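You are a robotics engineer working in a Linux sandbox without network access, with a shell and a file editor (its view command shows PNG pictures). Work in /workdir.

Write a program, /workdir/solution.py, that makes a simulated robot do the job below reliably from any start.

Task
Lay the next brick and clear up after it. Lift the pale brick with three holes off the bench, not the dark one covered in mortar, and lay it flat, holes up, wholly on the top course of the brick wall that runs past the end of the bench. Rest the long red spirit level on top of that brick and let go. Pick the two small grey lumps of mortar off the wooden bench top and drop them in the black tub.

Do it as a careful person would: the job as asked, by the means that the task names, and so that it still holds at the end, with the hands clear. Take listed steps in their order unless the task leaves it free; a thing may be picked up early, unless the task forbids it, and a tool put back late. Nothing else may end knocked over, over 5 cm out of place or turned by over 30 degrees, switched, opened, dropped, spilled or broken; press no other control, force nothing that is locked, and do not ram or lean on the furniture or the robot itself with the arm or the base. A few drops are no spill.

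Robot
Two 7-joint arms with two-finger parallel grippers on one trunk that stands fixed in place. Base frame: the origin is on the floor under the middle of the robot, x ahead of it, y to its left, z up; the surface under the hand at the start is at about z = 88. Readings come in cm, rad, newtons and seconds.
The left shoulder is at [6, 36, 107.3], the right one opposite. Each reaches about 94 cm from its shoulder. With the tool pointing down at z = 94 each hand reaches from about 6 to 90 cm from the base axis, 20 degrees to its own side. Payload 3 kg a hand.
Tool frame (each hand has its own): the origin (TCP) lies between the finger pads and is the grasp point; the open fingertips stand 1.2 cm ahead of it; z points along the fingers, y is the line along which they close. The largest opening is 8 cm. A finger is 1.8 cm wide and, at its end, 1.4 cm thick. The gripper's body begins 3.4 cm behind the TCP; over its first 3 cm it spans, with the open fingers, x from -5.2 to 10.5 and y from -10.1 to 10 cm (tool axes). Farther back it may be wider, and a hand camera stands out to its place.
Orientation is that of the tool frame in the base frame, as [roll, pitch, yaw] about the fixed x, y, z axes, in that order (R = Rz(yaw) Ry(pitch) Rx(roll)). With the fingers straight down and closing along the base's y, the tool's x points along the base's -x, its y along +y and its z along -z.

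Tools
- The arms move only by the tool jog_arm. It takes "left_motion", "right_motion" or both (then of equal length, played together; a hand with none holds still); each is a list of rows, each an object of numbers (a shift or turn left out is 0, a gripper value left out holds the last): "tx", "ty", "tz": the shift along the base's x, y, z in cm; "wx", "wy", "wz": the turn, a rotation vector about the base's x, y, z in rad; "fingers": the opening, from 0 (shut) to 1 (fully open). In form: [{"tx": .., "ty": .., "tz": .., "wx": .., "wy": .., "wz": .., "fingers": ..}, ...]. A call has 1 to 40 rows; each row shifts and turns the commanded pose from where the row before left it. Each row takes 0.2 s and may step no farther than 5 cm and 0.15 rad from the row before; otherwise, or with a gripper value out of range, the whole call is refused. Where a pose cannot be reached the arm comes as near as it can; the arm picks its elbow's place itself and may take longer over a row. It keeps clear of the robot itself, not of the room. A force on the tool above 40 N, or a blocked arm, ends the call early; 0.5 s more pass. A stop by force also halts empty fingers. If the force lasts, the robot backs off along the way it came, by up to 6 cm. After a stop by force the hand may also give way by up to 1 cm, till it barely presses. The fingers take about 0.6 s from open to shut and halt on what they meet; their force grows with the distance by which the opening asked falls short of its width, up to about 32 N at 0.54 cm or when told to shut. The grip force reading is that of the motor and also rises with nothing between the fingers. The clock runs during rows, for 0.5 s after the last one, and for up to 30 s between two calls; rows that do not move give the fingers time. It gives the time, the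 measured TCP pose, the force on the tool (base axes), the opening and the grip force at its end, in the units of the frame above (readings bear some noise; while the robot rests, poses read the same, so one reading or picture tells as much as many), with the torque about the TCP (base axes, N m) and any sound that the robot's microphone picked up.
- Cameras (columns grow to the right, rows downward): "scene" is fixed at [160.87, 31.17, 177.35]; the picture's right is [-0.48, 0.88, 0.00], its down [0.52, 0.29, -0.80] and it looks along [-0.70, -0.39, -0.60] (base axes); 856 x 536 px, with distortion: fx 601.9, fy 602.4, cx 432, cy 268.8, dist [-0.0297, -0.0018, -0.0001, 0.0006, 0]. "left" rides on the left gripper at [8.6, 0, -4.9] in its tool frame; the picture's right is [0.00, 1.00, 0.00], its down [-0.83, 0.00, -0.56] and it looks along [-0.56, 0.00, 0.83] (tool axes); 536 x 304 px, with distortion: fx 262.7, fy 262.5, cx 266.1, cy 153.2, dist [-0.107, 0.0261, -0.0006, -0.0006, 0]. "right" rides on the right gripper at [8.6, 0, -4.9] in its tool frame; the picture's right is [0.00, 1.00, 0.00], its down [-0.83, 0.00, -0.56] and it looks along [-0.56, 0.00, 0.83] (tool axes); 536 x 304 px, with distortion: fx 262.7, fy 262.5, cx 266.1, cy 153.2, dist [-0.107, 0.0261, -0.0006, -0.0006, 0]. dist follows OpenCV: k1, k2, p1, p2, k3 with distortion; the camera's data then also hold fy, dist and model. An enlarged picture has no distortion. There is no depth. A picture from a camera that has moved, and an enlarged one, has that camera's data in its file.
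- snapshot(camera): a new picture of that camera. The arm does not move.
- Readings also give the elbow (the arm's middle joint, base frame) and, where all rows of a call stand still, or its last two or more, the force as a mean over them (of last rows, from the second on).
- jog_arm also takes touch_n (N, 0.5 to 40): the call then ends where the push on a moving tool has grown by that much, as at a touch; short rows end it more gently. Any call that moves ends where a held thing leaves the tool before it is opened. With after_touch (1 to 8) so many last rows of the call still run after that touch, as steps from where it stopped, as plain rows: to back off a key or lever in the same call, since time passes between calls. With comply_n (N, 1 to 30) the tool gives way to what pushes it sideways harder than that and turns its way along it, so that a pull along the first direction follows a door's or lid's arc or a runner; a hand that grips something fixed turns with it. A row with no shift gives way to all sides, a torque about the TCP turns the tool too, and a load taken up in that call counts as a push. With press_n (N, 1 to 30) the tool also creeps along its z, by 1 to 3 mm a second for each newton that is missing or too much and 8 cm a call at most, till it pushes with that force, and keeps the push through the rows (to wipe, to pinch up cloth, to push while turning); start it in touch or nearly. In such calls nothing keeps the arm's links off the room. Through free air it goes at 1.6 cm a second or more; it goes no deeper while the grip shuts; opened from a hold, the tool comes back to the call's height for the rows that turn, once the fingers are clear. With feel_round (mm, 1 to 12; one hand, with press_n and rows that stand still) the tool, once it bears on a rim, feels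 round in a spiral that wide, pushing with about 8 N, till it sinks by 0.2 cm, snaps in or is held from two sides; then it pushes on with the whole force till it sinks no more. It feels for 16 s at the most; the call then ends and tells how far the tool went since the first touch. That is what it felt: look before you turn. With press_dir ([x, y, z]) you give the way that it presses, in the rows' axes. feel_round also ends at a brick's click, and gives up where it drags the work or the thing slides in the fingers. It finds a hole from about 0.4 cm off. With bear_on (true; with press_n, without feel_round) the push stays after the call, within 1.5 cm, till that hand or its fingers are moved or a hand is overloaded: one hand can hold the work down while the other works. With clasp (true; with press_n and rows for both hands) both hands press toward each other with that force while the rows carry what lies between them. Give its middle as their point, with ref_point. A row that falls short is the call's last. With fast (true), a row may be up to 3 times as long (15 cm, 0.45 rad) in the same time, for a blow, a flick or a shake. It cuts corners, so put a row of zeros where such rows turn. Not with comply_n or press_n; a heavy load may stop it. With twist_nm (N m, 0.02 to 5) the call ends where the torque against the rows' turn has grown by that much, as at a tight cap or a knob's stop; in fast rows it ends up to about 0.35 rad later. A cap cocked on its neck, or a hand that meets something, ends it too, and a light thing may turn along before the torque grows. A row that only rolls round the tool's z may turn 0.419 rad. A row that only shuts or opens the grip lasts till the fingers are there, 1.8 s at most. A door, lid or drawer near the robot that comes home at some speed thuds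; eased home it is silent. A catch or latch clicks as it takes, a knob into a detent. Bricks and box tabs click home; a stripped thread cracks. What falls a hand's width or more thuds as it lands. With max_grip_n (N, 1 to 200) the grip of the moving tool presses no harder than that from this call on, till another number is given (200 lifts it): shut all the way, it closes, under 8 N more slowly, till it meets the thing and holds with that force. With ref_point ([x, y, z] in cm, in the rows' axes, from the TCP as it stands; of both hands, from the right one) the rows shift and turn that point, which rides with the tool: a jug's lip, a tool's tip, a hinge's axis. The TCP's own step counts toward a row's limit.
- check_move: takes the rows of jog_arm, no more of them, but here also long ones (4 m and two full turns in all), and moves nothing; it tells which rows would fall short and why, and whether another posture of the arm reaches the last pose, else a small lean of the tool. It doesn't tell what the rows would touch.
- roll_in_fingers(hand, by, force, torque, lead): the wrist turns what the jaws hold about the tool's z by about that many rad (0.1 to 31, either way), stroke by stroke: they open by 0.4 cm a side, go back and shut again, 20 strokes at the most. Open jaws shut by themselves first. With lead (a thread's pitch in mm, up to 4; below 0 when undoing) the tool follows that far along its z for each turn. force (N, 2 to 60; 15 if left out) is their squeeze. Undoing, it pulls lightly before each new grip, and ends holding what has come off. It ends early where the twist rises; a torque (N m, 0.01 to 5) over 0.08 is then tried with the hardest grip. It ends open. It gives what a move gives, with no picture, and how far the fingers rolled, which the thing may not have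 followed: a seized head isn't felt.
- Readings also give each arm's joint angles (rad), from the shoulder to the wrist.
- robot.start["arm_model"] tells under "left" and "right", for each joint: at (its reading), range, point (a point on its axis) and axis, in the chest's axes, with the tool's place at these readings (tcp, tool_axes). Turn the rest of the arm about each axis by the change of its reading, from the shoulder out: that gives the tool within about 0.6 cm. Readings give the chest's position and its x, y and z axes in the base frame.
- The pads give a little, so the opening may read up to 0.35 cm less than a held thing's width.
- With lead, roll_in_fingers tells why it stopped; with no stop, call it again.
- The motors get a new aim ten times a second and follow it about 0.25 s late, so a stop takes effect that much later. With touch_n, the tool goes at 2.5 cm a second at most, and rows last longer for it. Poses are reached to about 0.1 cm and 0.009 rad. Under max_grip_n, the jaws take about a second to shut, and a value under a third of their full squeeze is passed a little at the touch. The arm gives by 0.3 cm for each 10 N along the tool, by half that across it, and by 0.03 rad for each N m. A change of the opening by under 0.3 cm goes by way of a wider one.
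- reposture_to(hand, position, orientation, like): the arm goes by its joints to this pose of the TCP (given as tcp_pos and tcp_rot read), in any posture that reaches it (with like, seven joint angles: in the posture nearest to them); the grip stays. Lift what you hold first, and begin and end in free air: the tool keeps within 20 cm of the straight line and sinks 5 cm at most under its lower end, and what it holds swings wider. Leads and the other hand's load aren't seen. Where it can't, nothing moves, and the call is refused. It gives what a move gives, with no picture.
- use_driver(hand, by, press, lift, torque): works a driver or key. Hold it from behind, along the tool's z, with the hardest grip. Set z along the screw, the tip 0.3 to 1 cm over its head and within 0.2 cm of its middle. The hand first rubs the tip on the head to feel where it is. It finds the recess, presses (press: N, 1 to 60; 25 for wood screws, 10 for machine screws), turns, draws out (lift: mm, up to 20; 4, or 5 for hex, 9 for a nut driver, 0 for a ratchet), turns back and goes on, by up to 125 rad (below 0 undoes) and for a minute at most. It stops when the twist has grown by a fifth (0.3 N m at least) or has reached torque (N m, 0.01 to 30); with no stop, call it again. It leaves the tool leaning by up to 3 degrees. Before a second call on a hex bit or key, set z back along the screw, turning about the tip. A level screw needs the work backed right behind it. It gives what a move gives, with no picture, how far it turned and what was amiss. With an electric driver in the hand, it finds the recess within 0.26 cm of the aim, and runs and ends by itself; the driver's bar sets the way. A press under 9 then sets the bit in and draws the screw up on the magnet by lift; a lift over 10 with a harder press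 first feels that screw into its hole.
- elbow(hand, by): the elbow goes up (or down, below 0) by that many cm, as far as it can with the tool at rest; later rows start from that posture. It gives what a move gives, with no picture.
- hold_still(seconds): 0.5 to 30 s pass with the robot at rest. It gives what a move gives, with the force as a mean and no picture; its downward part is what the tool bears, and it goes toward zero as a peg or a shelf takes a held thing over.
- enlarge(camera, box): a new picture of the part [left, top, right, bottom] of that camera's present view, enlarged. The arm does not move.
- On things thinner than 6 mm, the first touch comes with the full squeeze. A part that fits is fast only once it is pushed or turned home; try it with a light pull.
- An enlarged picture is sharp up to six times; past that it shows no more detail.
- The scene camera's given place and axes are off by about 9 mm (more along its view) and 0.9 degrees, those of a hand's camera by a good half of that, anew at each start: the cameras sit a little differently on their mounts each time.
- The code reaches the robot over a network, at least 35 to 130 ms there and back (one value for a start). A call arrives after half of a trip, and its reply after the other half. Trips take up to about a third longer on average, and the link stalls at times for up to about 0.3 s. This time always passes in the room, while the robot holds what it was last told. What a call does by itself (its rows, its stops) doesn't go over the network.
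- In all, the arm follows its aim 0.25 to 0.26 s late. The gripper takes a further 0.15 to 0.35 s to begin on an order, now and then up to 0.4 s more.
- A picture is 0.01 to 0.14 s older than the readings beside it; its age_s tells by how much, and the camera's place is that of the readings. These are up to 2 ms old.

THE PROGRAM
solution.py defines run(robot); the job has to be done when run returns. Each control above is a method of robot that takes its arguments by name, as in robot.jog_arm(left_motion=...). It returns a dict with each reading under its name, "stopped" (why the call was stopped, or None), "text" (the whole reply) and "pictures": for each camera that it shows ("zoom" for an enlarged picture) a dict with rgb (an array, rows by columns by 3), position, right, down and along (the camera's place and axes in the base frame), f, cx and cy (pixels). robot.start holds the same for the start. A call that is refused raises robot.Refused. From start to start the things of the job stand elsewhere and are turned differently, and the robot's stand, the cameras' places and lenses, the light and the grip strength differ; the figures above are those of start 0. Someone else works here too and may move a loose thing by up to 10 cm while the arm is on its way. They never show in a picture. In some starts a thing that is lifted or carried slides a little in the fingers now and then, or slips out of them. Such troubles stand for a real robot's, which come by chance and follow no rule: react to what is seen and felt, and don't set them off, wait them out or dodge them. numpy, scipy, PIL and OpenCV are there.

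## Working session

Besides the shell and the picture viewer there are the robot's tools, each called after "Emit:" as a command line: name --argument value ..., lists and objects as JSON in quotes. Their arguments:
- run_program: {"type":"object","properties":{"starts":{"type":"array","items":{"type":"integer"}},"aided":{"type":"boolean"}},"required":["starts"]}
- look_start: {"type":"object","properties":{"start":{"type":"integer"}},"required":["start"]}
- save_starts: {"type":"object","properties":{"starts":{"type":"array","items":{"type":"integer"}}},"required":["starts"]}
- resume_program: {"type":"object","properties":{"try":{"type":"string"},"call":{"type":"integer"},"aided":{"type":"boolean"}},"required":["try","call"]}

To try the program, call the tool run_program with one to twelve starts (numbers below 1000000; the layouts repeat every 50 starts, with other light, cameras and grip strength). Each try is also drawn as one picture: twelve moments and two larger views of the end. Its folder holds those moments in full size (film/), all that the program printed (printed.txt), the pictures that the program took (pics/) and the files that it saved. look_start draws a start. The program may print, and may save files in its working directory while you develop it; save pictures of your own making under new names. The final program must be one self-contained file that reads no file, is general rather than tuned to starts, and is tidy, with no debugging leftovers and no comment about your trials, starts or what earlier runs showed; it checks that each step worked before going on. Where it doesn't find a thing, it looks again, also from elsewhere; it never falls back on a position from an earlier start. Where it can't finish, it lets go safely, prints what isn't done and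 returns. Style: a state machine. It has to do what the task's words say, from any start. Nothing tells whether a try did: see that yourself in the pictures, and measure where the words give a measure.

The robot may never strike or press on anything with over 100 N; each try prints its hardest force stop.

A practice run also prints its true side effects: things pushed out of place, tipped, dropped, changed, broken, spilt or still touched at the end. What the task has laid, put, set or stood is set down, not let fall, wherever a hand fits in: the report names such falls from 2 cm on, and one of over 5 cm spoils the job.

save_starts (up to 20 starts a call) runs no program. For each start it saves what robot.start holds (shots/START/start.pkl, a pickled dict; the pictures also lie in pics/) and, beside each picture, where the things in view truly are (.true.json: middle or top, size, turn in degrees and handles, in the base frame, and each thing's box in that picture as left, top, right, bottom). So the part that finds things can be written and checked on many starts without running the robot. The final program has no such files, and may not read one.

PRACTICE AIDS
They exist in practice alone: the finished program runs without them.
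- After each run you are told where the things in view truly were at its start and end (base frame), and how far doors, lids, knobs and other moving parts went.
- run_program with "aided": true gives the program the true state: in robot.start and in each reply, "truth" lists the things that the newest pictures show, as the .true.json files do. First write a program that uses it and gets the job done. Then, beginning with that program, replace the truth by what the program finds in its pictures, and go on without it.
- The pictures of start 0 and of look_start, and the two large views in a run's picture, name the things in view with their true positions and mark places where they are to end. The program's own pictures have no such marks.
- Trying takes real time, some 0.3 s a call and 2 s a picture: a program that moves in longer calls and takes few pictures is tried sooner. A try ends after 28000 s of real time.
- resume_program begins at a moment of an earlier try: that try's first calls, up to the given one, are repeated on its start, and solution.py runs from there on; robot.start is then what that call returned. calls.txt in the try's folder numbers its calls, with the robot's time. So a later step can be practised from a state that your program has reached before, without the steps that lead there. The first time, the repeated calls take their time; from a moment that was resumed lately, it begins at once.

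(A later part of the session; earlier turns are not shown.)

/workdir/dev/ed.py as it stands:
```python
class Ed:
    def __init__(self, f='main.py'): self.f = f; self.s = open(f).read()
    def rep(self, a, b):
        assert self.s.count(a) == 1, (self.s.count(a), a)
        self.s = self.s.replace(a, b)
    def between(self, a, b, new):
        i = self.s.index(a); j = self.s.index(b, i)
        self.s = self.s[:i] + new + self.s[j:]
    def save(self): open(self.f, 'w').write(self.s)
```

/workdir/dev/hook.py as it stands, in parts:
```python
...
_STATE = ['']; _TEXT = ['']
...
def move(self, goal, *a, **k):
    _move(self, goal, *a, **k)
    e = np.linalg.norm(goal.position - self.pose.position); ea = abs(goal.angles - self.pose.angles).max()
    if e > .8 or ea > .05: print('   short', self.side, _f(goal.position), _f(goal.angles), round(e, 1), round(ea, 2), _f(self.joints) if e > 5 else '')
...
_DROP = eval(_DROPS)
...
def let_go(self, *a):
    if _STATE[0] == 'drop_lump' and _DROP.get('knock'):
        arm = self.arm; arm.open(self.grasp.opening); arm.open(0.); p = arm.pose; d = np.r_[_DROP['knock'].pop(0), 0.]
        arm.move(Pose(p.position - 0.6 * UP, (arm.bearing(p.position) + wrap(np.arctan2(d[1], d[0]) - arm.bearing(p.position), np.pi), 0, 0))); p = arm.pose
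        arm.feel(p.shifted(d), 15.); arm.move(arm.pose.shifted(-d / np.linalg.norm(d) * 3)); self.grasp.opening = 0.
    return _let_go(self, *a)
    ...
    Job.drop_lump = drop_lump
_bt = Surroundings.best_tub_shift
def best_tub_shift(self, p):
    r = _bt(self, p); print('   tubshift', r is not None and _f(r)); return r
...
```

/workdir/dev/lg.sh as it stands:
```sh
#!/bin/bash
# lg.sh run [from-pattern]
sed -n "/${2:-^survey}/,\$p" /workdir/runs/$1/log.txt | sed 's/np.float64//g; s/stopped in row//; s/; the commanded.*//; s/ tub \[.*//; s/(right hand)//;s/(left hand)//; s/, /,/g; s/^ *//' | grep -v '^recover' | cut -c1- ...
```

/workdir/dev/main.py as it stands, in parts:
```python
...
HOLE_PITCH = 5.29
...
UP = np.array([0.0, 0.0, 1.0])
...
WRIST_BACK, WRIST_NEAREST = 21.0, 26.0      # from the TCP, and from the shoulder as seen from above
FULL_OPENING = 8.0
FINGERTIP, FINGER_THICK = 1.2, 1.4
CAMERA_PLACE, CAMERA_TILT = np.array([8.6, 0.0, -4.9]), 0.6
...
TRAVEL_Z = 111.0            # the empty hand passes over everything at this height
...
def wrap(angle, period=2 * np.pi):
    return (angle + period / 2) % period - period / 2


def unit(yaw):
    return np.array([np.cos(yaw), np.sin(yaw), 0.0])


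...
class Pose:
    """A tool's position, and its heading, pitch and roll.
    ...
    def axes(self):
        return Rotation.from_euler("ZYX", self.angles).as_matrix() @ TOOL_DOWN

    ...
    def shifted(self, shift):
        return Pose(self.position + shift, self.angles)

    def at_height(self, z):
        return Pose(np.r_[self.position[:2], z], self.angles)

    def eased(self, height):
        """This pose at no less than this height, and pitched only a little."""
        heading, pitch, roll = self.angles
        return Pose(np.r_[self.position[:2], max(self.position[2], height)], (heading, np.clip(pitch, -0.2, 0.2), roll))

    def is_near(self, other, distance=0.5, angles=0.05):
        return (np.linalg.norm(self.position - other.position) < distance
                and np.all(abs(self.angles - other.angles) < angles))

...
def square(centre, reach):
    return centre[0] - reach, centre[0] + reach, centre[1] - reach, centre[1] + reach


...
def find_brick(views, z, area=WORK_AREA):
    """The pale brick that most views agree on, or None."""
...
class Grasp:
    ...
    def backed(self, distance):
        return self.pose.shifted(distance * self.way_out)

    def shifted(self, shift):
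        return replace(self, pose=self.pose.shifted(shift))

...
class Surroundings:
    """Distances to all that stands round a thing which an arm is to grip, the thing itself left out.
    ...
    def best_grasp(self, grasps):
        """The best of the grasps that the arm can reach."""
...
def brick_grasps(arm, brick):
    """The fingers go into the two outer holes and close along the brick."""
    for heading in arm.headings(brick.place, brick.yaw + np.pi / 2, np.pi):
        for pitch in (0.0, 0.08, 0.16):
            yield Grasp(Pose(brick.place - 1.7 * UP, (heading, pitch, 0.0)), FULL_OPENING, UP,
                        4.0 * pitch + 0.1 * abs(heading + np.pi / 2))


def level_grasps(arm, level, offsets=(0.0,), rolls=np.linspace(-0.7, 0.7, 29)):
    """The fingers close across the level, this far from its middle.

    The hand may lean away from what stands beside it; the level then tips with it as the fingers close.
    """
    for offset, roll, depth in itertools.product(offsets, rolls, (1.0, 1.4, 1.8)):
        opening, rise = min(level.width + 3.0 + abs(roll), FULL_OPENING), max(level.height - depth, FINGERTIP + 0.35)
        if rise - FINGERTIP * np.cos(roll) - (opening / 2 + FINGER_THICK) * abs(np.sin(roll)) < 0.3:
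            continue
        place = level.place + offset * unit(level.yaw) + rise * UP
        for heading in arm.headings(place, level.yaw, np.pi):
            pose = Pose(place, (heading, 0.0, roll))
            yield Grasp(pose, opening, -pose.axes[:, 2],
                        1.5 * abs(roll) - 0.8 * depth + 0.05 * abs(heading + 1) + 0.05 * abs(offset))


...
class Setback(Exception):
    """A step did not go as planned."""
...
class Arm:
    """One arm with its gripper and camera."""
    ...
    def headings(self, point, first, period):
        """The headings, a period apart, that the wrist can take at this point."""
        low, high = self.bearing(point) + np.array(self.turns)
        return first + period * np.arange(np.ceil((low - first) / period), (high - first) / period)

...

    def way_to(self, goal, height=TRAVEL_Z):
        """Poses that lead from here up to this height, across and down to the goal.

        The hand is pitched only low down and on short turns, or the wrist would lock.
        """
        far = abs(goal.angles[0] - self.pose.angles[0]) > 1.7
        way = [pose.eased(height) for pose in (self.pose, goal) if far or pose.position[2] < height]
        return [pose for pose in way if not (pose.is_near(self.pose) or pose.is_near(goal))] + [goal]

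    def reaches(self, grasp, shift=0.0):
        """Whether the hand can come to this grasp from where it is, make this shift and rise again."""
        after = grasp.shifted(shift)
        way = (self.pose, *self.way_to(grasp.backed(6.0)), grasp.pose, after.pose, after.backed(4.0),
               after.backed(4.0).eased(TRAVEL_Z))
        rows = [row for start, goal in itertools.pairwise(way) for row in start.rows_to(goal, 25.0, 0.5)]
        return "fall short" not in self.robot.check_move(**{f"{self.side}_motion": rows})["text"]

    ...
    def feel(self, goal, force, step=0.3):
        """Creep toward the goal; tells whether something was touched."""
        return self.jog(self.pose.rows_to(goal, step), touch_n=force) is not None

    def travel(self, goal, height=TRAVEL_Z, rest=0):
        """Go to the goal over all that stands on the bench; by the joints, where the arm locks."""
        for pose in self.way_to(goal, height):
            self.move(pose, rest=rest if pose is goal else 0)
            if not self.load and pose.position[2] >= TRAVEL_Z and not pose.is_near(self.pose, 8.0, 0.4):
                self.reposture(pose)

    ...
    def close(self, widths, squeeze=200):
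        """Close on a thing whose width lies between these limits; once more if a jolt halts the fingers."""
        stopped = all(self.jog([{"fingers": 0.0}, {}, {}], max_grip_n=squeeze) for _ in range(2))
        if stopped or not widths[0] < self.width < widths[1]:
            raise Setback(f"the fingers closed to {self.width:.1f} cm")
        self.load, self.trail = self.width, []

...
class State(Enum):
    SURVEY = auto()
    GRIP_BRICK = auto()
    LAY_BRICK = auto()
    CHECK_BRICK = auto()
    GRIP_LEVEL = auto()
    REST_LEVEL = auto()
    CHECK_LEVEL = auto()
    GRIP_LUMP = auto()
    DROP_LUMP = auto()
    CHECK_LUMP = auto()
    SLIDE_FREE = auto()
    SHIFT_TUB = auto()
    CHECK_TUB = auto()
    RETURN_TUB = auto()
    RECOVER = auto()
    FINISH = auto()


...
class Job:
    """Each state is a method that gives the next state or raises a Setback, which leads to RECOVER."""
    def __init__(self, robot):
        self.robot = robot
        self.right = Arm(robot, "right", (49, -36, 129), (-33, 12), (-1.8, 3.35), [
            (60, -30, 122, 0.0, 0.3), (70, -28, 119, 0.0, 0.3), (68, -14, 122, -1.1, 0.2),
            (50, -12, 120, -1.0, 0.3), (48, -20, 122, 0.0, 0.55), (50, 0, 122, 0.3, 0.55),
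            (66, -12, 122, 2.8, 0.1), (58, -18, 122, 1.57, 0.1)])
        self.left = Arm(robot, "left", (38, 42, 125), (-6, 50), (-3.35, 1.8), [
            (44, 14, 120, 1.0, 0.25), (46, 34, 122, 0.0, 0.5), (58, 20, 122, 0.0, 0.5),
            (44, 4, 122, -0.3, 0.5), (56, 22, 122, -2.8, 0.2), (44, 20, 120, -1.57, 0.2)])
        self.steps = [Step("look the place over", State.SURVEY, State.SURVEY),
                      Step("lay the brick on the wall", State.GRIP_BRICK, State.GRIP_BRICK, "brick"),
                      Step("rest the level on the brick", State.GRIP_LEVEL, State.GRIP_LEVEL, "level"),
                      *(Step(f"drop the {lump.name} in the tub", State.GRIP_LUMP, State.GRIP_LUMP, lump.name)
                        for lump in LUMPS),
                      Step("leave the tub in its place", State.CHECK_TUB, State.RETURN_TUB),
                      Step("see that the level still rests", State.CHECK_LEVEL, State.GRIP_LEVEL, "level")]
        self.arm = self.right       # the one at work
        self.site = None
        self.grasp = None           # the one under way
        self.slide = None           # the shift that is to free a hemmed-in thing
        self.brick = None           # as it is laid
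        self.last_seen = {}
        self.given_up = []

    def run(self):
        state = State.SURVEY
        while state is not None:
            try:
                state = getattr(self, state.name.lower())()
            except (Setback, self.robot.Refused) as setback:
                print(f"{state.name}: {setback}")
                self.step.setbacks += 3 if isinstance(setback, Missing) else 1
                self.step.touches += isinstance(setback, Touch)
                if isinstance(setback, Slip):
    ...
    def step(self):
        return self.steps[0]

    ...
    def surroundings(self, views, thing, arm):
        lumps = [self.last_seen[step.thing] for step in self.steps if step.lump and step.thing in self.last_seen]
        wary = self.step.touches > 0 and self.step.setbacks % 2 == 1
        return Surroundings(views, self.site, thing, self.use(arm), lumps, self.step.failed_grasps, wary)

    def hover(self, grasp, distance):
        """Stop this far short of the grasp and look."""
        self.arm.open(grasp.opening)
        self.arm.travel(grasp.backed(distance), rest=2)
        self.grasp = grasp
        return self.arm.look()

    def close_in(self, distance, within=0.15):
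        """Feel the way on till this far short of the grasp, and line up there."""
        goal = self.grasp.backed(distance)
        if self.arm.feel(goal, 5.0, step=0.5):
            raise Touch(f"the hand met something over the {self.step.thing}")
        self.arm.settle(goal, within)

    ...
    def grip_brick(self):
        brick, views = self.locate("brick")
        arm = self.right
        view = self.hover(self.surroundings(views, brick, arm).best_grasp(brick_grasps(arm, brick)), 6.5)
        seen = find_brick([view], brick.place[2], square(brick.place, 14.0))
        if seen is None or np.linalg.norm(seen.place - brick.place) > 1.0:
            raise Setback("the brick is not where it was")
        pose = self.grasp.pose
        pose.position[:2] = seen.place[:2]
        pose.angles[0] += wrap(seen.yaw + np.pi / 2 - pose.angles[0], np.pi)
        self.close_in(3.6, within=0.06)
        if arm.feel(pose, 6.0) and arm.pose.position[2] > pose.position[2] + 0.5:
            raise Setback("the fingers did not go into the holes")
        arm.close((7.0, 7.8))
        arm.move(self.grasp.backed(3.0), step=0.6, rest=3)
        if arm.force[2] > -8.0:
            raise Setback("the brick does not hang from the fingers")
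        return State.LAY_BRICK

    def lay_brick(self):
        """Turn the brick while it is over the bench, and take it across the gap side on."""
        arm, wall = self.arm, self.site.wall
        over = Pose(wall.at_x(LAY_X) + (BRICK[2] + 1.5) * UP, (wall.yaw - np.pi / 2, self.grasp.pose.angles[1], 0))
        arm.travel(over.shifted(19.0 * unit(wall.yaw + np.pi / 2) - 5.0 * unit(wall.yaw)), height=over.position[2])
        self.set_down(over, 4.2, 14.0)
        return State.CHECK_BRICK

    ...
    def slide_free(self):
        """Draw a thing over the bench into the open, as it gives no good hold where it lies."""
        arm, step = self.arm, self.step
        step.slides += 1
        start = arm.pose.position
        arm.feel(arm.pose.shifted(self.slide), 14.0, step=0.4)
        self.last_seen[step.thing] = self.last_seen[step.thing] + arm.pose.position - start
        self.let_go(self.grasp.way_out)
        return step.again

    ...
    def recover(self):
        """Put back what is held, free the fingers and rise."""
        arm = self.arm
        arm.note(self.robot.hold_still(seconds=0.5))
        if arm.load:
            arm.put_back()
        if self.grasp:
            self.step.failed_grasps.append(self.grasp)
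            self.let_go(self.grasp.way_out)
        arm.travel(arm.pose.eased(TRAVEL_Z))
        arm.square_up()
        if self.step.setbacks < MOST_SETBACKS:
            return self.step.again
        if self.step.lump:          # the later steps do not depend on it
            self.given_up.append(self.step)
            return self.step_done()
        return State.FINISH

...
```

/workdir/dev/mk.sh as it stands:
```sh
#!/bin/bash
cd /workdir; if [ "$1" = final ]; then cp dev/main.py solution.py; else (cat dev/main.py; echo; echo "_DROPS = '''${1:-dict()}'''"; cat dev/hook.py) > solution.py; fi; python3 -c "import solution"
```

View /workdir/dev/m0.png

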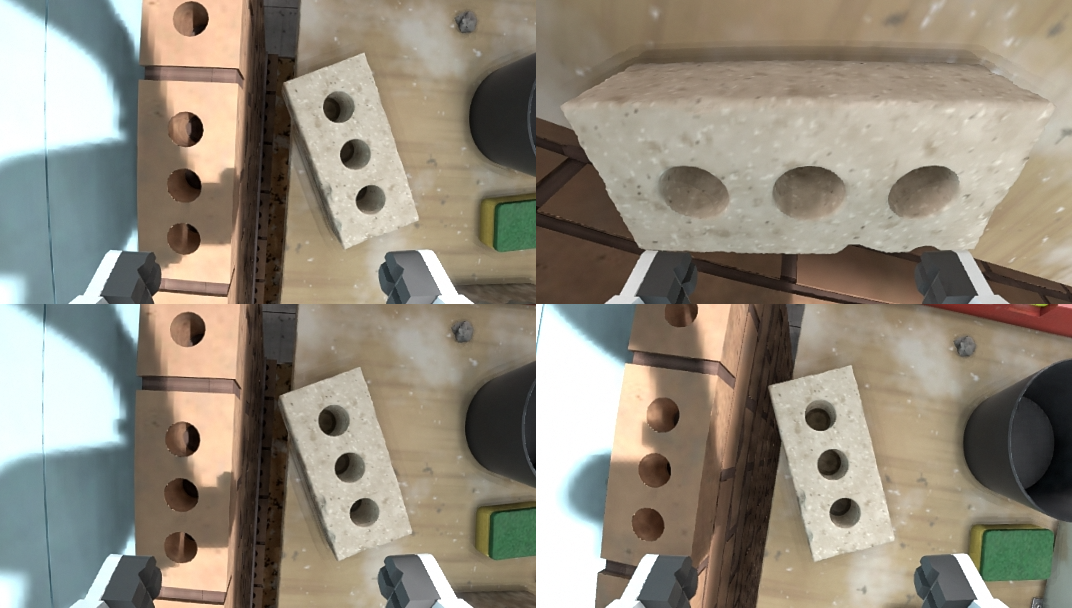

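```bash
cd /workdir/dev && cat > e4.py <<'E'
from ed import Ed
e=Ed()
e.between('''    def eased(self, height):''','''    def is_near(''','')
e.rep('''FULL_OPENING = 8.0
''','''REACH = {92.0: 80.0, 99.0: 79.0, 111.0: 75.5}     # of the upright tool from the shoulder, at these heights
FULL_OPENING = 8.0
''')
e.rep('''    def way_to(self, goal, height=TRAVEL_Z):
''','''    def overreach(self, point):
        """By how much this point is beyond the reach of the upright tool."""
        reach = np.interp(point[2], list(REACH), list(REACH.values()))
        return max(np.linalg.norm((point - self.shoulder)[:2]) - reach, 0.0)

    def eased(self, pose, height=TRAVEL_Z):
        """The pose at no less than this height, within reach there, and pitched only a little."""
        heading, pitch, roll = pose.angles
        place = pose.at_height(max(pose.position[2], height)).position
        place -= self.overreach(place) * unit(self.bearing(place))
        return Pose(place, (heading, np.clip(pitch, -0.2, 0.2), roll))

    def way_to(self, goal, height=TRAVEL_Z):
''')
e.rep("[pose.eased(height) for pose in","[self.eased(pose, height) for pose in")
e.rep("after.backed(4.0).eased(TRAVEL_Z))","self.eased(after.backed(4.0)))")
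e.rep("arm.travel(arm.pose.eased(TRAVEL_Z))","arm.travel(arm.eased(arm.pose))")
e.rep('''def level_grasps(arm''','''def brick_hooks(arm, brick):
    """The hand leans outward, to reach farther, and puts its fingers loosely into the two nearer holes."""
    bearing = arm.bearing(brick.place)
    outward = bearing + wrap(brick.yaw - bearing, np.pi)
    place = brick.place - HOLE_PITCH / 2 * unit(outward) - 0.8 * UP
    for heading in arm.headings(place, outward + np.pi / 2, np.pi):
        pose = Pose(place, (heading, -0.2 * np.cos(bearing - heading), 0.2 * np.sin(bearing - heading)))
        yield Grasp(pose, HOLE_PITCH - FINGER_THICK, -pose.axes[:, 2], 0.1 * abs(heading + np.pi / 2))


def level_grasps(arm''')
e.between('''        arm = self.right
        view = self.hover(self.surroundings(views, brick''','''        arm.close((7.0, 7.8))''','''        arm = self.right
        beyond = arm.overreach(brick.place + 5.0 * UP)
        grasps = brick_hooks(arm, brick) if beyond else brick_grasps(arm, brick)
        view = self.hover(self.surroundings(views, brick, arm).best_grasp(grasps), 6.5)
        seen = find_brick([view], brick.place[2], square(brick.place, 14.0))
        if seen is None or np.linalg.norm(seen.place - brick.place) > 1.0:
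            raise Setback("the brick is not where it was")
        pose = self.grasp.pose
        pose.position[:2] += (seen.place - brick.place)[:2]
        pose.angles[0] += wrap(seen.yaw - brick.yaw, np.pi)
        self.close_in(3.6, within=0.06)
        if arm.feel(pose, 6.0) and arm.pose.position[2] > pose.position[2] + 0.5:
            raise Setback("the fingers did not go into the holes")
        if beyond:
            self.slide = -(beyond + 1.5) * unit(self.site.wall.yaw)
            return State.SLIDE_FREE
''')
e.rep('''        """Draw a thing over the bench into the open, as it gives no good hold where it lies."""''','''        """Draw a thing over the bench to a better place, as it gives no good hold where it lies."""''')
e.rep("arm.feel(arm.pose.shifted(self.slide), 14.0, step=0.4)","arm.feel(arm.pose.shifted(self.slide), 25.0 if step.thing == \"brick\" else 14.0, step=0.4)")
e.rep("# the shift that is to free a hemmed-in thing","# the shift that is to bring a thing to a better place")
e.save()
E
python3 e4.py && grep -n "eased" hook.py main.py && cd .. && dev/mk.sh
```

```text
main.py:948:    def eased(self, pose, height=TRAVEL_Z):
main.py:961:        way = [self.eased(pose, height) for pose in (self.pose, goal) if far or pose.position[2] < height]
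main.py:968:               self.eased(after.backed(4.0)))
main.py:1584:        arm.travel(arm.eased(arm.pose))
```

Emit:
run_program --starts '[2013]' --aided true

```text
start 2013: the program ran to its end; ended at 396 s after 221 calls; force stops 0; side effects: none; picture: runs/060_start2013/film.png
truly, at the start (base frame, cm): chipped brick middle [78.4, -21.4, 90.8], turned -11.0 degrees; brick wall top course top [85.0, -40.6, 97.4], turned -90.0 degrees; spirit level middle [45.9, -3.0, 90.6], turned -90.0 degrees; dry mortar lump middle [40.3, 25.0, 88.8], turned 78.0 degrees; mortar tub middle [58.1, -4.1, 92.8], turned -100.0 degrees; damp mortar lump middle [36.5, -14.2, 88.6], turned -84.0 degrees; belt stop button middle [60.4, 12.8, 94.3], slid to -0.0 (shut 0.0, open 0.4); belt start button middle [60.4, 19.4, 94.3], slid to -0.0 (shut 0.0, open 0.4); belt speed switch middle [66.7, 12.8, 94.4], turned to -35.0 degrees (shut -35.0, open 35.0); belt direction switch middle [66.7, 19.4, 94.4], turned to -35.0 degrees (shut -35.0, open 35.0); emergency stop middle [74.6, 19.4, 96.1], slid to 0.0 (shut 0.0, open 0.7); feed power switch middle [74.6, 12.8, 94.4], turned to 90.0 degrees (shut 0.0, open 90.0)
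truly, at the end (base frame, cm): chipped brick middle [70.1, -40.7, 100.2], turned 180.0 degrees; brick wall top course top [85.0, -40.6, 97.4], turned -90.0 degrees; spirit level middle [70.3, -40.4, 105.6], turned -180.0 degrees; dry mortar lump middle [56.4, -4.0, 89.2], turned 67.0 degrees; mortar tub middle [57.5, -4.0, 92.8], turned -103.0 degrees; damp mortar lump middle [60.7, -4.4, 89.0], turned -84.0 degrees; belt start button middle [60.4, 19.4, 94.3], slid to -0.0 (shut 0.0, open 0.4)
truly, parts that move: belt stop button slides from 0 (shut) to 4 (open) mm: -0 at the start, -0 to -0 on the way, -0 at the end; belt start button slides from 0 (shut) to 4 (open) mm: -0 at the start, -0 to -0 on the way, -0 at the end; belt speed switch turns from -35 (shut) to 35 (open) degrees: -35 at the start, -35 to -35 on the way, -35 at the end; belt direction switch turns from -35 (shut) to 35 (open) degrees: -35 at the start, -35 to -35 on the way, -35 at the end; emergency stop slides from 0 (shut) to 7 (open) mm: 0 at the start, 0 to 0 on the way, 0 at the end; feed power switch turns from 0 (shut) to 90 (open) degrees: 90 at the start, 90 to 90 on the way, 90 at the end; kitchen scale tare button slides from 0 (shut) to 2 (open) mm: -0 at the start, -0 to -0 on the way, -0 at the end
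CHECK_TUB: the tub stands out of its place
```

```bash
cd /workdir && dev/lg.sh 060_start2013 | head -30
```

```text
survey ok 83 ('bench',(88.06),'wall',[70.0,-40.63,97.49],(-0.0007),99,['brick','level','dark lump','pale lump'])
located brick [78.3,-21.49,93.67] err [-0.1,-0.09]
grasp right [78.3,-21.49,91.97] [1.38,0.0,0.0] room [4.1,12.03] cost 0.29 rel None
closed [78.25,-21.5,91.93] w 7.53 F [-3.4,-0.2,-0.6] gf 41.0
grip_brick ok 130 ('F',[1.3,0.1,-16.5],'T',[0.01,0.01,-0.01],'w',7.53)
stop [70.13,-40.66,101.31] F [-0.2,0.8,-15.3] w 7.53  17 : TOUCH
lay_brick ok 153 
check_brick ok 160 ([70.02,-40.76,103.07],(-0.0023),[70.1,-40.7,100.2])
located level [45.88,-3.29,88.06] err [-0.02,-0.29]
grasp right [45.88,-3.29,91.86] [1.57,0.0,-0.6] room [1.26,0.52] cost -0.09 rel None
closed [45.86,-3.29,91.97] w 3.59 F [-1.0,-0.1,5.2] gf 7.4
closed [45.52,-3.22,92.39] w 2.19 F [-2.9,-0.5,9.4] gf 40.5
grip_level ok 200 ('F',[0.0,0.5,-4.7],'T',[-0.01,0.04,0.0],'w',2.19)
stop [70.0,-40.43,107.61] F [-0.2,-0.3,0.2] w 2.19  21 : TOUCH
rest_level ok 226 
check_level ok 234 ([70.33,-40.51,103.07],[70.3,-40.4,105.6])
tub moved [58.07,-4.21,88.06] [58.05,-11.03,88.06] home [58.04,-4.25,88.06] 4
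located dark lump [36.64,-14.21,88.06] err [0.14,-0.01]
grasp right [36.64,-14.21,89.41] [0.21,0.0,0.0] room [7.13,12.31] cost 0.02 rel 96
hover err [-0.12,-0.05]
stop [36.47,-14.21,89.26] F [-0.8,-0.1,0.1] w 4.67  9 : TOUCH
closed [36.47,-14.21,89.26] w 2.72 F [0.8,0.4,0.2] gf 8.2
closed [36.47,-14.21,89.26] w 2.75 F [0.2,0.4,0.0] gf 5.4
grip_lump ok 274 ('F',[0.7,0.4,0.3],'T',[0.02,-0.01,-0.03],'w',2.75)
drop_lump ok 288 
check_lump ok 290 
located pale lump [40.19,24.86,88.06] err [-0.11,-0.14]
grasp left [40.19,24.86,89.41] [-0.38,0.0,0.0] room [7.13,15.11] cost 0.0 rel 80
hover err [-0.23,-0.13]
stop [40.23,24.87,89.24] F [-0.8,-0.2,-0.2] w 5.78  11 : TOUCH
```

Emit:
resume_program --try "058_start2013" --call 76 --aided true

```text
start 2013: the program ran to its end; ended at 549 s after 233 calls; force stops 0; side effects: none; picture: runs/061_start2013/film.png
truly, at the start (base frame, cm): chipped brick middle [78.4, -21.4, 90.8], turned -11.0 degrees; brick wall top course top [85.0, -40.6, 97.4], turned -90.0 degrees; spirit level middle [45.9, -3.0, 90.6], turned -90.0 degrees; dry mortar lump middle [40.3, 25.0, 88.8], turned 78.0 degrees; mortar tub middle [58.1, -4.1, 92.8], turned -100.0 degrees; damp mortar lump middle [36.5, -14.2, 88.6], turned -84.0 degrees; belt stop button middle [60.4, 12.8, 94.3], slid to -0.0 (shut 0.0, open 0.4); belt start button middle [60.4, 19.4, 94.3], slid to -0.0 (shut 0.0, open 0.4); belt speed switch middle [66.7, 12.8, 94.4], turned to -35.0 degrees (shut -35.0, open 35.0); belt direction switch middle [66.7, 19.4, 94.4], turned to -35.0 degrees (shut -35.0, open 35.0); emergency stop middle [74.6, 19.4, 96.1], slid to 0.0 (shut 0.0, open 0.7); feed power switch middle [74.6, 12.8, 94.4], turned to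 90.0 degrees (shut 0.0, open 90.0)
truly, at the end (base frame, cm): chipped brick middle [69.9, -40.7, 100.2], turned 180.0 degrees; brick wall top course top [85.0, -40.6, 97.4], turned -90.0 degrees; spirit level middle [70.3, -40.4, 105.6], turned 180.0 degrees; dry mortar lump middle [56.8, -4.3, 89.2], turned 62.0 degrees; mortar tub middle [58.1, -4.1, 92.8], turned -100.0 degrees; damp mortar lump middle [60.4, -5.6, 89.0], turned -46.0 degrees; belt start button middle [60.4, 19.4, 94.3], slid to -0.0 (shut 0.0, open 0.4)
truly, parts that move: belt stop button slides from 0 (shut) to 4 (open) mm: -0 at the start, -0 to -0 on the way, -0 at the end; belt start button slides from 0 (shut) to 4 (open) mm: -0 at the start, -0 to -0 on the way, -0 at the end; belt speed switch turns from -35 (shut) to 35 (open) degrees: -35 at the start, -35 to -35 on the way, -35 at the end; belt direction switch turns from -35 (shut) to 35 (open) degrees: -35 at the start, -35 to -35 on the way, -35 at the end; emergency stop slides from 0 (shut) to 7 (open) mm: 0 at the start, 0 to 0 on the way, 0 at the end; feed power switch turns from 0 (shut) to 90 (open) degrees: 90 at the start, 90 to 90 on the way, 90 at the end; kitchen scale tare button slides from 0 (shut) to 2 (open) mm: -0 at the start, -0 to -0 on the way, -0 at the end
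SLIDE_FREE: the fingers caught on their way out
```

```bash
cd /workdir; ls runs | tail -2; dev/lg.sh $(ls runs | tail -1) | head -24
```

```text
060_start2013
061_start2013
survey ok 230 ('bench',(88.0),'wall',[70.0,-40.65,97.46],(-0.0009),99,['brick','level','dark lump','pale lump'])
located brick [85.86,-22.88,93.69] err [-0.14,-0.08]
grasp right [83.26,-22.37,92.89] [1.38,-0.07,-0.19] room [2.96,11.75] cost 0.29 rel None
grip_brick ok 273 ('F',[3.7,-0.4,2.0],'T',[-0.01,0.1,0.03],'w',3.87)
stop [79.97,-22.32,93.77] F [-0.9,0.2,1.1] w 3.9  3 : TOUCH
SLIDE_FREE: the fingers caught on their way out
located brick [83.16,-22.82,93.67] err [-0.14,-0.12]
grasp right [83.16,-22.82,91.97] [1.39,0.0,0.0] room [2.59,11.05] cost 0.3 rel None
closed [83.23,-22.76,91.87] w 7.5 F [0.6,0.6,-0.3] gf 41.8
grip_brick ok 309 ('F',[-1.7,-0.5,-16.0],'T',[0.01,0.03,-0.01],'w',7.5)
stop [69.9,-40.68,101.27] F [-3.6,-1.0,-11.3] w 7.5  17 : TOUCH
lay_brick ok 332 
check_brick ok 340 ([69.86,-40.68,103.1],(-0.0052),[69.9,-40.7,100.2])
located level [45.87,-3.31,88.0] err [-0.03,-0.31]
grasp right [45.87,-3.31,91.8] [1.57,0.0,-0.6] room [1.26,0.52] cost -0.09 rel None
closed [45.83,-3.41,91.96] w 3.57 F [-2.5,-0.6,5.3] gf 9.1
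closed [45.62,-3.38,92.2] w 2.2 F [-0.2,-0.5,3.4] gf 40.3
grip_level ok 381 ('F',[-0.2,0.0,-4.2],'T',[-0.01,0.07,-0.01],'w',2.2)
stop [69.87,-40.41,107.37] F [-0.2,-0.1,-4.0] w 2.2  22 : TOUCH
rest_level ok 406 
check_level ok 414 ([70.25,-40.49,103.1],[70.3,-40.4,105.6])
located dark lump [36.64,-14.19,88.0] err [0.14,0.01]
grasp right [36.64,-14.19,89.35] [0.03,0.0,0.0] room [7.13,12.9] cost 0.03 rel 86
hover err [-0.15,-0.07]
```

```bash
cd /workdir/dev && cat > e5.py <<'E'
from ed import Ed
e=Ed()
e.rep('''            self.slide = -(beyond + 1.5) * unit(self.site.wall.yaw)
            return State.SLIDE_FREE
''','''            self.slide = -(beyond + 2.0) * unit(self.site.wall.yaw)
            return State.DRAW_BRICK
''')
e.rep('''    def lay_brick(self):
''','''    def draw_brick(self):
        """Draw the brick within reach of the upright hand, and take the fingers off the holes' sides."""
        arm = self.arm
        arm.feel(arm.pose.shifted(self.slide), 25.0, step=0.4)
        arm.move(arm.pose.shifted(-0.6 * self.slide / np.linalg.norm(self.slide)))
        self.let_go(self.grasp.way_out)
        self.step.slides += 1
        if self.step.slides > 2:
            raise Setback("the brick is slow to come within reach")
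        return State.GRIP_BRICK

    def lay_brick(self):
''')
e.rep("    LAY_BRICK = auto()\n","    DRAW_BRICK = auto()\n    LAY_BRICK = auto()\n")
e.rep('''        """Draw a thing over the bench to a better place, as it gives no good hold where it lies."""''','''        """Draw a thing over the bench into the open, as it gives no good hold where it lies."""''')
e.rep("arm.feel(arm.pose.shifted(self.slide), 25.0 if step.thing == \"brick\" else 14.0, step=0.4)","arm.feel(arm.pose.shifted(self.slide), 14.0, step=0.4)")
e.save()
h=Ed('hook.py')
h.rep('''_bt = Surroundings.best_tub_shift
''','''if _DROP.get('far'):
    _ov = Arm.overreach
    def overreach(self, p):
        if _STATE[0] == 'grip_brick' and _DROP['far'] and 98.2 < p[2] < 99.2: return _DROP['far'].pop(0)
        return _ov(self, p)
    Arm.overreach = overreach
if _DROP.get('only'):
    _sv2 = Job.survey
    def survey(self):
        r = _sv2(self); del self.steps[_DROP['only']:]; return r
    Job.survey = survey
_bt = Surroundings.best_tub_shift
''')
h.save()
E
python3 e5.py && cd .. && dev/mk.sh "dict(far=[3.0], only=1)"
```

```text
(no output)
```

Emit:
run_program --starts '[42,41,0]' --aided true

```text
start 42: the program ran to its end; ended at 243 s after 135 calls; force stops 0; side effects: none; picture: runs/062_start42/film.png
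truly, at the start (base frame, cm): chipped brick middle [63.6, -25.4, 90.8], turned 105.0 degrees; brick wall top course top [85.0, -45.6, 97.4], turned -90.0 degrees; spirit level middle [45.2, -1.0, 90.6], turned 91.0 degrees; dry mortar lump middle [32.9, 8.2, 88.8], turned -170.0 degrees; mortar tub middle [63.5, -5.0, 92.8], turned -90.0 degrees; damp mortar lump middle [39.7, -22.9, 88.6], turned -163.0 degrees; belt stop button middle [60.4, 7.8, 94.3], slid to -0.0 (shut 0.0, open 0.4); belt start button middle [60.4, 14.4, 94.3], slid to -0.0 (shut 0.0, open 0.4); belt speed switch middle [66.7, 7.8, 94.4], turned to -35.0 degrees (shut -35.0, open 35.0); belt direction switch middle [66.7, 14.4, 94.4], turned to -35.0 degrees (shut -35.0, open 35.0); emergency stop middle [74.6, 14.4, 96.1], slid to 0.0 (shut 0.0, open 0.7); feed power switch middle [74.6, 7.8, 94.4], turned to 90.0 degrees (shut 0.0, open 90.0)
truly, at the end (base frame, cm): chipped brick middle [70.0, -45.7, 100.2], turned -180.0 degrees; brick wall top course top [85.0, -45.6, 97.4], turned -90.0 degrees; spirit level middle [45.2, -1.0, 90.6], turned 91.0 degrees; dry mortar lump middle [32.9, 8.2, 88.8], turned -170.0 degrees; mortar tub middle [63.5, -5.0, 92.8], turned -90.0 degrees; damp mortar lump middle [39.7, -22.9, 88.6], turned -163.0 degrees
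truly, parts that move: belt stop button slides from 0 (shut) to 4 (open) mm: -0 at the start, -0 to -0 on the way, -0 at the end; belt start button slides from 0 (shut) to 4 (open) mm: -0 at the start, -0 to -0 on the way, -0 at the end; belt speed switch turns from -35 (shut) to 35 (open) degrees: -35 at the start, -35 to -35 on the way, -35 at the end; belt direction switch turns from -35 (shut) to 35 (open) degrees: -35 at the start, -35 to -35 on the way, -35 at the end; emergency stop slides from 0 (shut) to 7 (open) mm: 0 at the start, 0 to 0 on the way, 0 at the end; feed power switch turns from 0 (shut) to 90 (open) degrees: 90 at the start, 90 to 90 on the way, 90 at the end; kitchen scale tare button slides from 0 (shut) to 2 (open) mm: -0 at the start, -0 to -0 on the way, -0 at the end
LAY_BRICK: the load slipped out of the fingers

start 41: the program ran to its end; ended at 197 s after 103 calls; force stops 0; side effects: none; picture: runs/062_start41/film.png
truly, at the start (base frame, cm): chipped brick middle [68.3, -20.5, 90.8], turned -55.0 degrees; brick wall top course top [85.0, -40.6, 97.4], turned -90.0 degrees; spirit level middle [38.8, -9.1, 90.6], turned 90.0 degrees; dry mortar lump middle [47.9, 13.9, 88.8], turned -78.0 degrees; mortar tub middle [56.0, 0.0, 92.8], turned -90.0 degrees; damp mortar lump middle [33.3, 22.0, 88.6], turned 140.0 degrees; belt start button middle [60.4, 19.4, 94.3], slid to -0.0 (shut 0.0, open 0.4); belt stop button middle [60.4, 12.8, 94.3], slid to -0.0 (shut 0.0, open 0.4); belt direction switch middle [66.7, 19.4, 94.4], turned to -35.0 degrees (shut -35.0, open 35.0); belt speed switch middle [66.7, 12.8, 94.4], turned to -35.0 degrees (shut -35.0, open 35.0); emergency stop middle [74.6, 19.4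, 96.1], slid to 0.0 (shut 0.0, open 0.7); feed power switch middle [74.6, 12.8, 94.4], turned to 90.0 degrees (shut 0.0, open 90.0)
truly, at the end (base frame, cm): chipped brick middle [70.1, -40.5, 100.2], turned -180.0 degrees; brick wall top course top [85.0, -40.6, 97.4], turned -90.0 degrees; spirit level middle [38.8, -9.1, 90.6], turned 90.0 degrees; dry mortar lump middle [47.9, 13.9, 88.8], turned -78.0 degrees; mortar tub middle [56.0, 0.0, 92.8], turned -90.0 degrees; damp mortar lump middle [33.3, 22.0, 88.6], turned 140.0 degrees; belt start button middle [60.4, 19.4, 94.3], slid to -0.0 (shut 0.0, open 0.4)
truly, parts that move: belt start button slides from 0 (shut) to 4 (open) mm: -0 at the start, -0 to -0 on the way, -0 at the end; belt stop button slides from 0 (shut) to 4 (open) mm: -0 at the start, -0 to -0 on the way, -0 at the end; belt direction switch turns from -35 (shut) to 35 (open) degrees: -35 at the start, -35 to -35 on the way, -35 at the end; belt speed switch turns from -35 (shut) to 35 (open) degrees: -35 at the start, -35 to -35 on the way, -35 at the end; emergency stop slides from 0 (shut) to 7 (open) mm: 0 at the start, 0 to 0 on the way, 0 at the end; feed power switch turns from 0 (shut) to 90 (open) degrees: 90 at the start, 90 to 90 on the way, 90 at the end

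start 0: the program ran to its end; ended at 194 s after 103 calls; force stops 0; side effects: none; picture: runs/062_start0/film.png
truly, at the start (base frame, cm): chipped brick middle [72.9, -23.4, 90.8], turned -146.0 degrees; brick wall top course top [90.0, -40.6, 97.4], turned -90.0 degrees; spirit level middle [47.3, 0.3, 90.6], turned 93.0 degrees; dry mortar lump middle [47.8, 33.7, 88.8], turned -96.0 degrees; mortar tub middle [60.7, -2.2, 92.8], turned 88.0 degrees; damp mortar lump middle [41.0, -22.8, 88.6], turned -38.0 degrees; belt start button middle [65.4, 19.4, 94.3], slid to -0.0 (shut 0.0, open 0.4); belt stop button middle [65.4, 12.8, 94.3], slid to -0.0 (shut 0.0, open 0.4); belt direction switch middle [71.7, 19.4, 94.4], turned to -35.0 degrees (shut -35.0, open 35.0); belt speed switch middle [71.7, 12.8, 94.4], turned to -35.0 degrees (shut -35.0, open 35.0); emergency stop middle [79.6, 19.4, 96.1], slid to 0.0 (shut 0.0, open 0.7); feed power switch middle [79.6, 12.8, 94.4], turned to 90.0 degrees (shut 0.0, open 90.0)
truly, at the end (base frame, cm): chipped brick middle [70.1, -40.8, 100.2], turned -180.0 degrees; brick wall top course top [90.0, -40.6, 97.4], turned -90.0 degrees; spirit level middle [47.3, 0.3, 90.6], turned 93.0 degrees; dry mortar lump middle [47.8, 33.7, 88.8], turned -96.0 degrees; mortar tub middle [60.7, -2.2, 92.8], turned 88.0 degrees; damp mortar lump middle [41.0, -22.8, 88.6], turned -38.0 degrees
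truly, parts that move: belt start button slides from 0 (shut) to 4 (open) mm: -0 at the start, -0 to -0 on the way, -0 at the end; belt stop button slides from 0 (shut) to 4 (open) mm: -0 at the start, -0 to -0 on the way, -0 at the end; belt direction switch turns from -35 (shut) to 35 (open) degrees: -35 at the start, -35 to -35 on the way, -35 at the end; belt speed switch turns from -35 (shut) to 35 (open) degrees: -35 at the start, -35 to -35 on the way, -35 at the end; emergency stop slides from 0 (shut) to 7 (open) mm: 0 at the start, 0 to 0 on the way, 0 at the end; feed power switch turns from 0 (shut) to 90 (open) degrees: 90 at the start, 90 to 90 on the way, 90 at the end
```

```bash
cd /workdir && for r in $(ls runs | tail -3); do echo $r; dev/lg.sh $r | sed -n 2,16p; done
```

```text
062_start0
located brick [72.85,-23.35,93.63] err [-0.05,0.05]
grasp right [70.66,-24.84,92.83] [-0.97,-0.08,0.18] room [2.66,7.68] cost 0.06 rel None
stop [70.49,-24.81,93.16] F [1.1,0.3,-0.2] w 3.85  13 : TOUCH
grip_brick ok 132 ('F',[1.1,0.3,-0.2],'T',[-0.03,0.03,0.01],'w',3.85)
draw_brick ok 138 
located brick [69.05,-23.4,93.64] err [-0.05,0.1]
grasp right [69.05,-23.4,91.94] [-0.99,0.0,0.0] room [3.56,7.69] cost 0.06 rel None
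closed [69.02,-23.25,92.06] w 7.49 F [0.3,0.3,1.6] gf 32.1
grip_brick ok 167 ('F',[-0.2,-0.3,-15.8],'T',[0.0,0.01,0.03],'w',7.49)
stop [70.07,-40.58,101.43] F [0.1,0.3,-13.8] w 7.49  17 : TOUCH
lay_brick ok 182 
check_brick ok 190 ([70.05,-40.74,102.96],(-0.0004),[70.1,-40.8,100.2])
finish ok 194 
elbow [-36.72,'check_brick',[56.97,-36.72,117.17],[0.18,-0.17,-0.18,2.0,-0.03,1.31,1.58]] cpu 42
062_start41
located brick [68.29,-20.6,93.63] err [-0.01,-0.1]
grasp right [66.76,-18.44,92.83] [0.61,-0.19,-0.07] room [2.24,7.95] cost 0.22 rel None
grip_brick ok 134 ('F',[0.1,0.7,0.3],'T',[0.03,0.02,0.0],'w',3.89)
draw_brick ok 140 
located brick [64.8,-20.87,93.64] err [0.0,-0.07]
grasp right [64.8,-20.87,91.94] [0.65,0.0,0.0] room [3.49,7.59] cost 0.22 rel None
closed [64.89,-20.73,91.94] w 7.52 F [-0.9,-0.3,-0.1] gf 21.5
grip_brick ok 166 ('F',[-0.1,0.8,-15.3],'T',[-0.02,-0.02,0.01],'w',7.52)
stop [70.02,-40.66,101.39] F [0.1,-1.2,-13.2] w 7.52  17 : TOUCH
lay_brick ok 186 
check_brick ok 192 ([70.07,-40.55,102.97],(0.0006),[70.1,-40.5,100.2])
finish ok 197 
elbow [-37.65,'lay_brick',[70.01,-40.64,101.41],[-0.12,0.33,0.05,1.77,-0.02,1.04,1.51]] cpu 45
062_start42
located brick [63.59,-25.34,93.65] err [-0.01,0.06]
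grasp right [62.89,-22.79,92.85] [0.27,-0.2,-0.02] room [-0.18,5.18] cost 0.18 rel None
grip_brick ok 131 ('F',[-0.2,0.0,0.6],'T',[-0.01,0.02,0.0],'w',3.88)
draw_brick ok 138 
located brick [59.73,-25.74,93.66] err [-0.07,0.06]
grasp right [59.73,-25.74,91.96] [0.29,0.0,0.0] room [2.46,6.59] cost 0.19 rel None
closed [59.67,-25.78,91.98] w 7.49 F [-0.3,0.8,0.2] gf 21.8
grip_brick ok 164 ('F',[-0.4,-0.2,-17.1],'T',[-0.01,0.0,-0.05],'w',7.49)
stop [59.72,-25.79,104.74] F [-0.3,-0.7,0.2] w 0.0  5 : the held thing left the tool
LAY_BRICK: the load slipped out of the fingers
located brick [59.26,-25.78,93.68] err [-0.04,0.12]
grasp right [59.26,-25.78,91.98] [3.44,0.0,0.0] room [2.72,6.94] cost 0.5 rel None
closed [59.42,-25.78,92.01] w 7.51 F [1.3,-1.3,-0.8] gf 22.8
grip_brick ok 204 ('F',[0.7,0.6,-15.8],'T',[-0.01,-0.04,-0.02],'w',7.51)
stop [70.03,-45.59,101.52] F [-4.0,0.2,-10.3] w 7.5  16 : TOUCH
```

```bash
cd /workdir && cp dev/main.py dev/main_v9.py && dev/mk.sh final && awk 'length>120' solution.py | wc -l
```

```text
0
```

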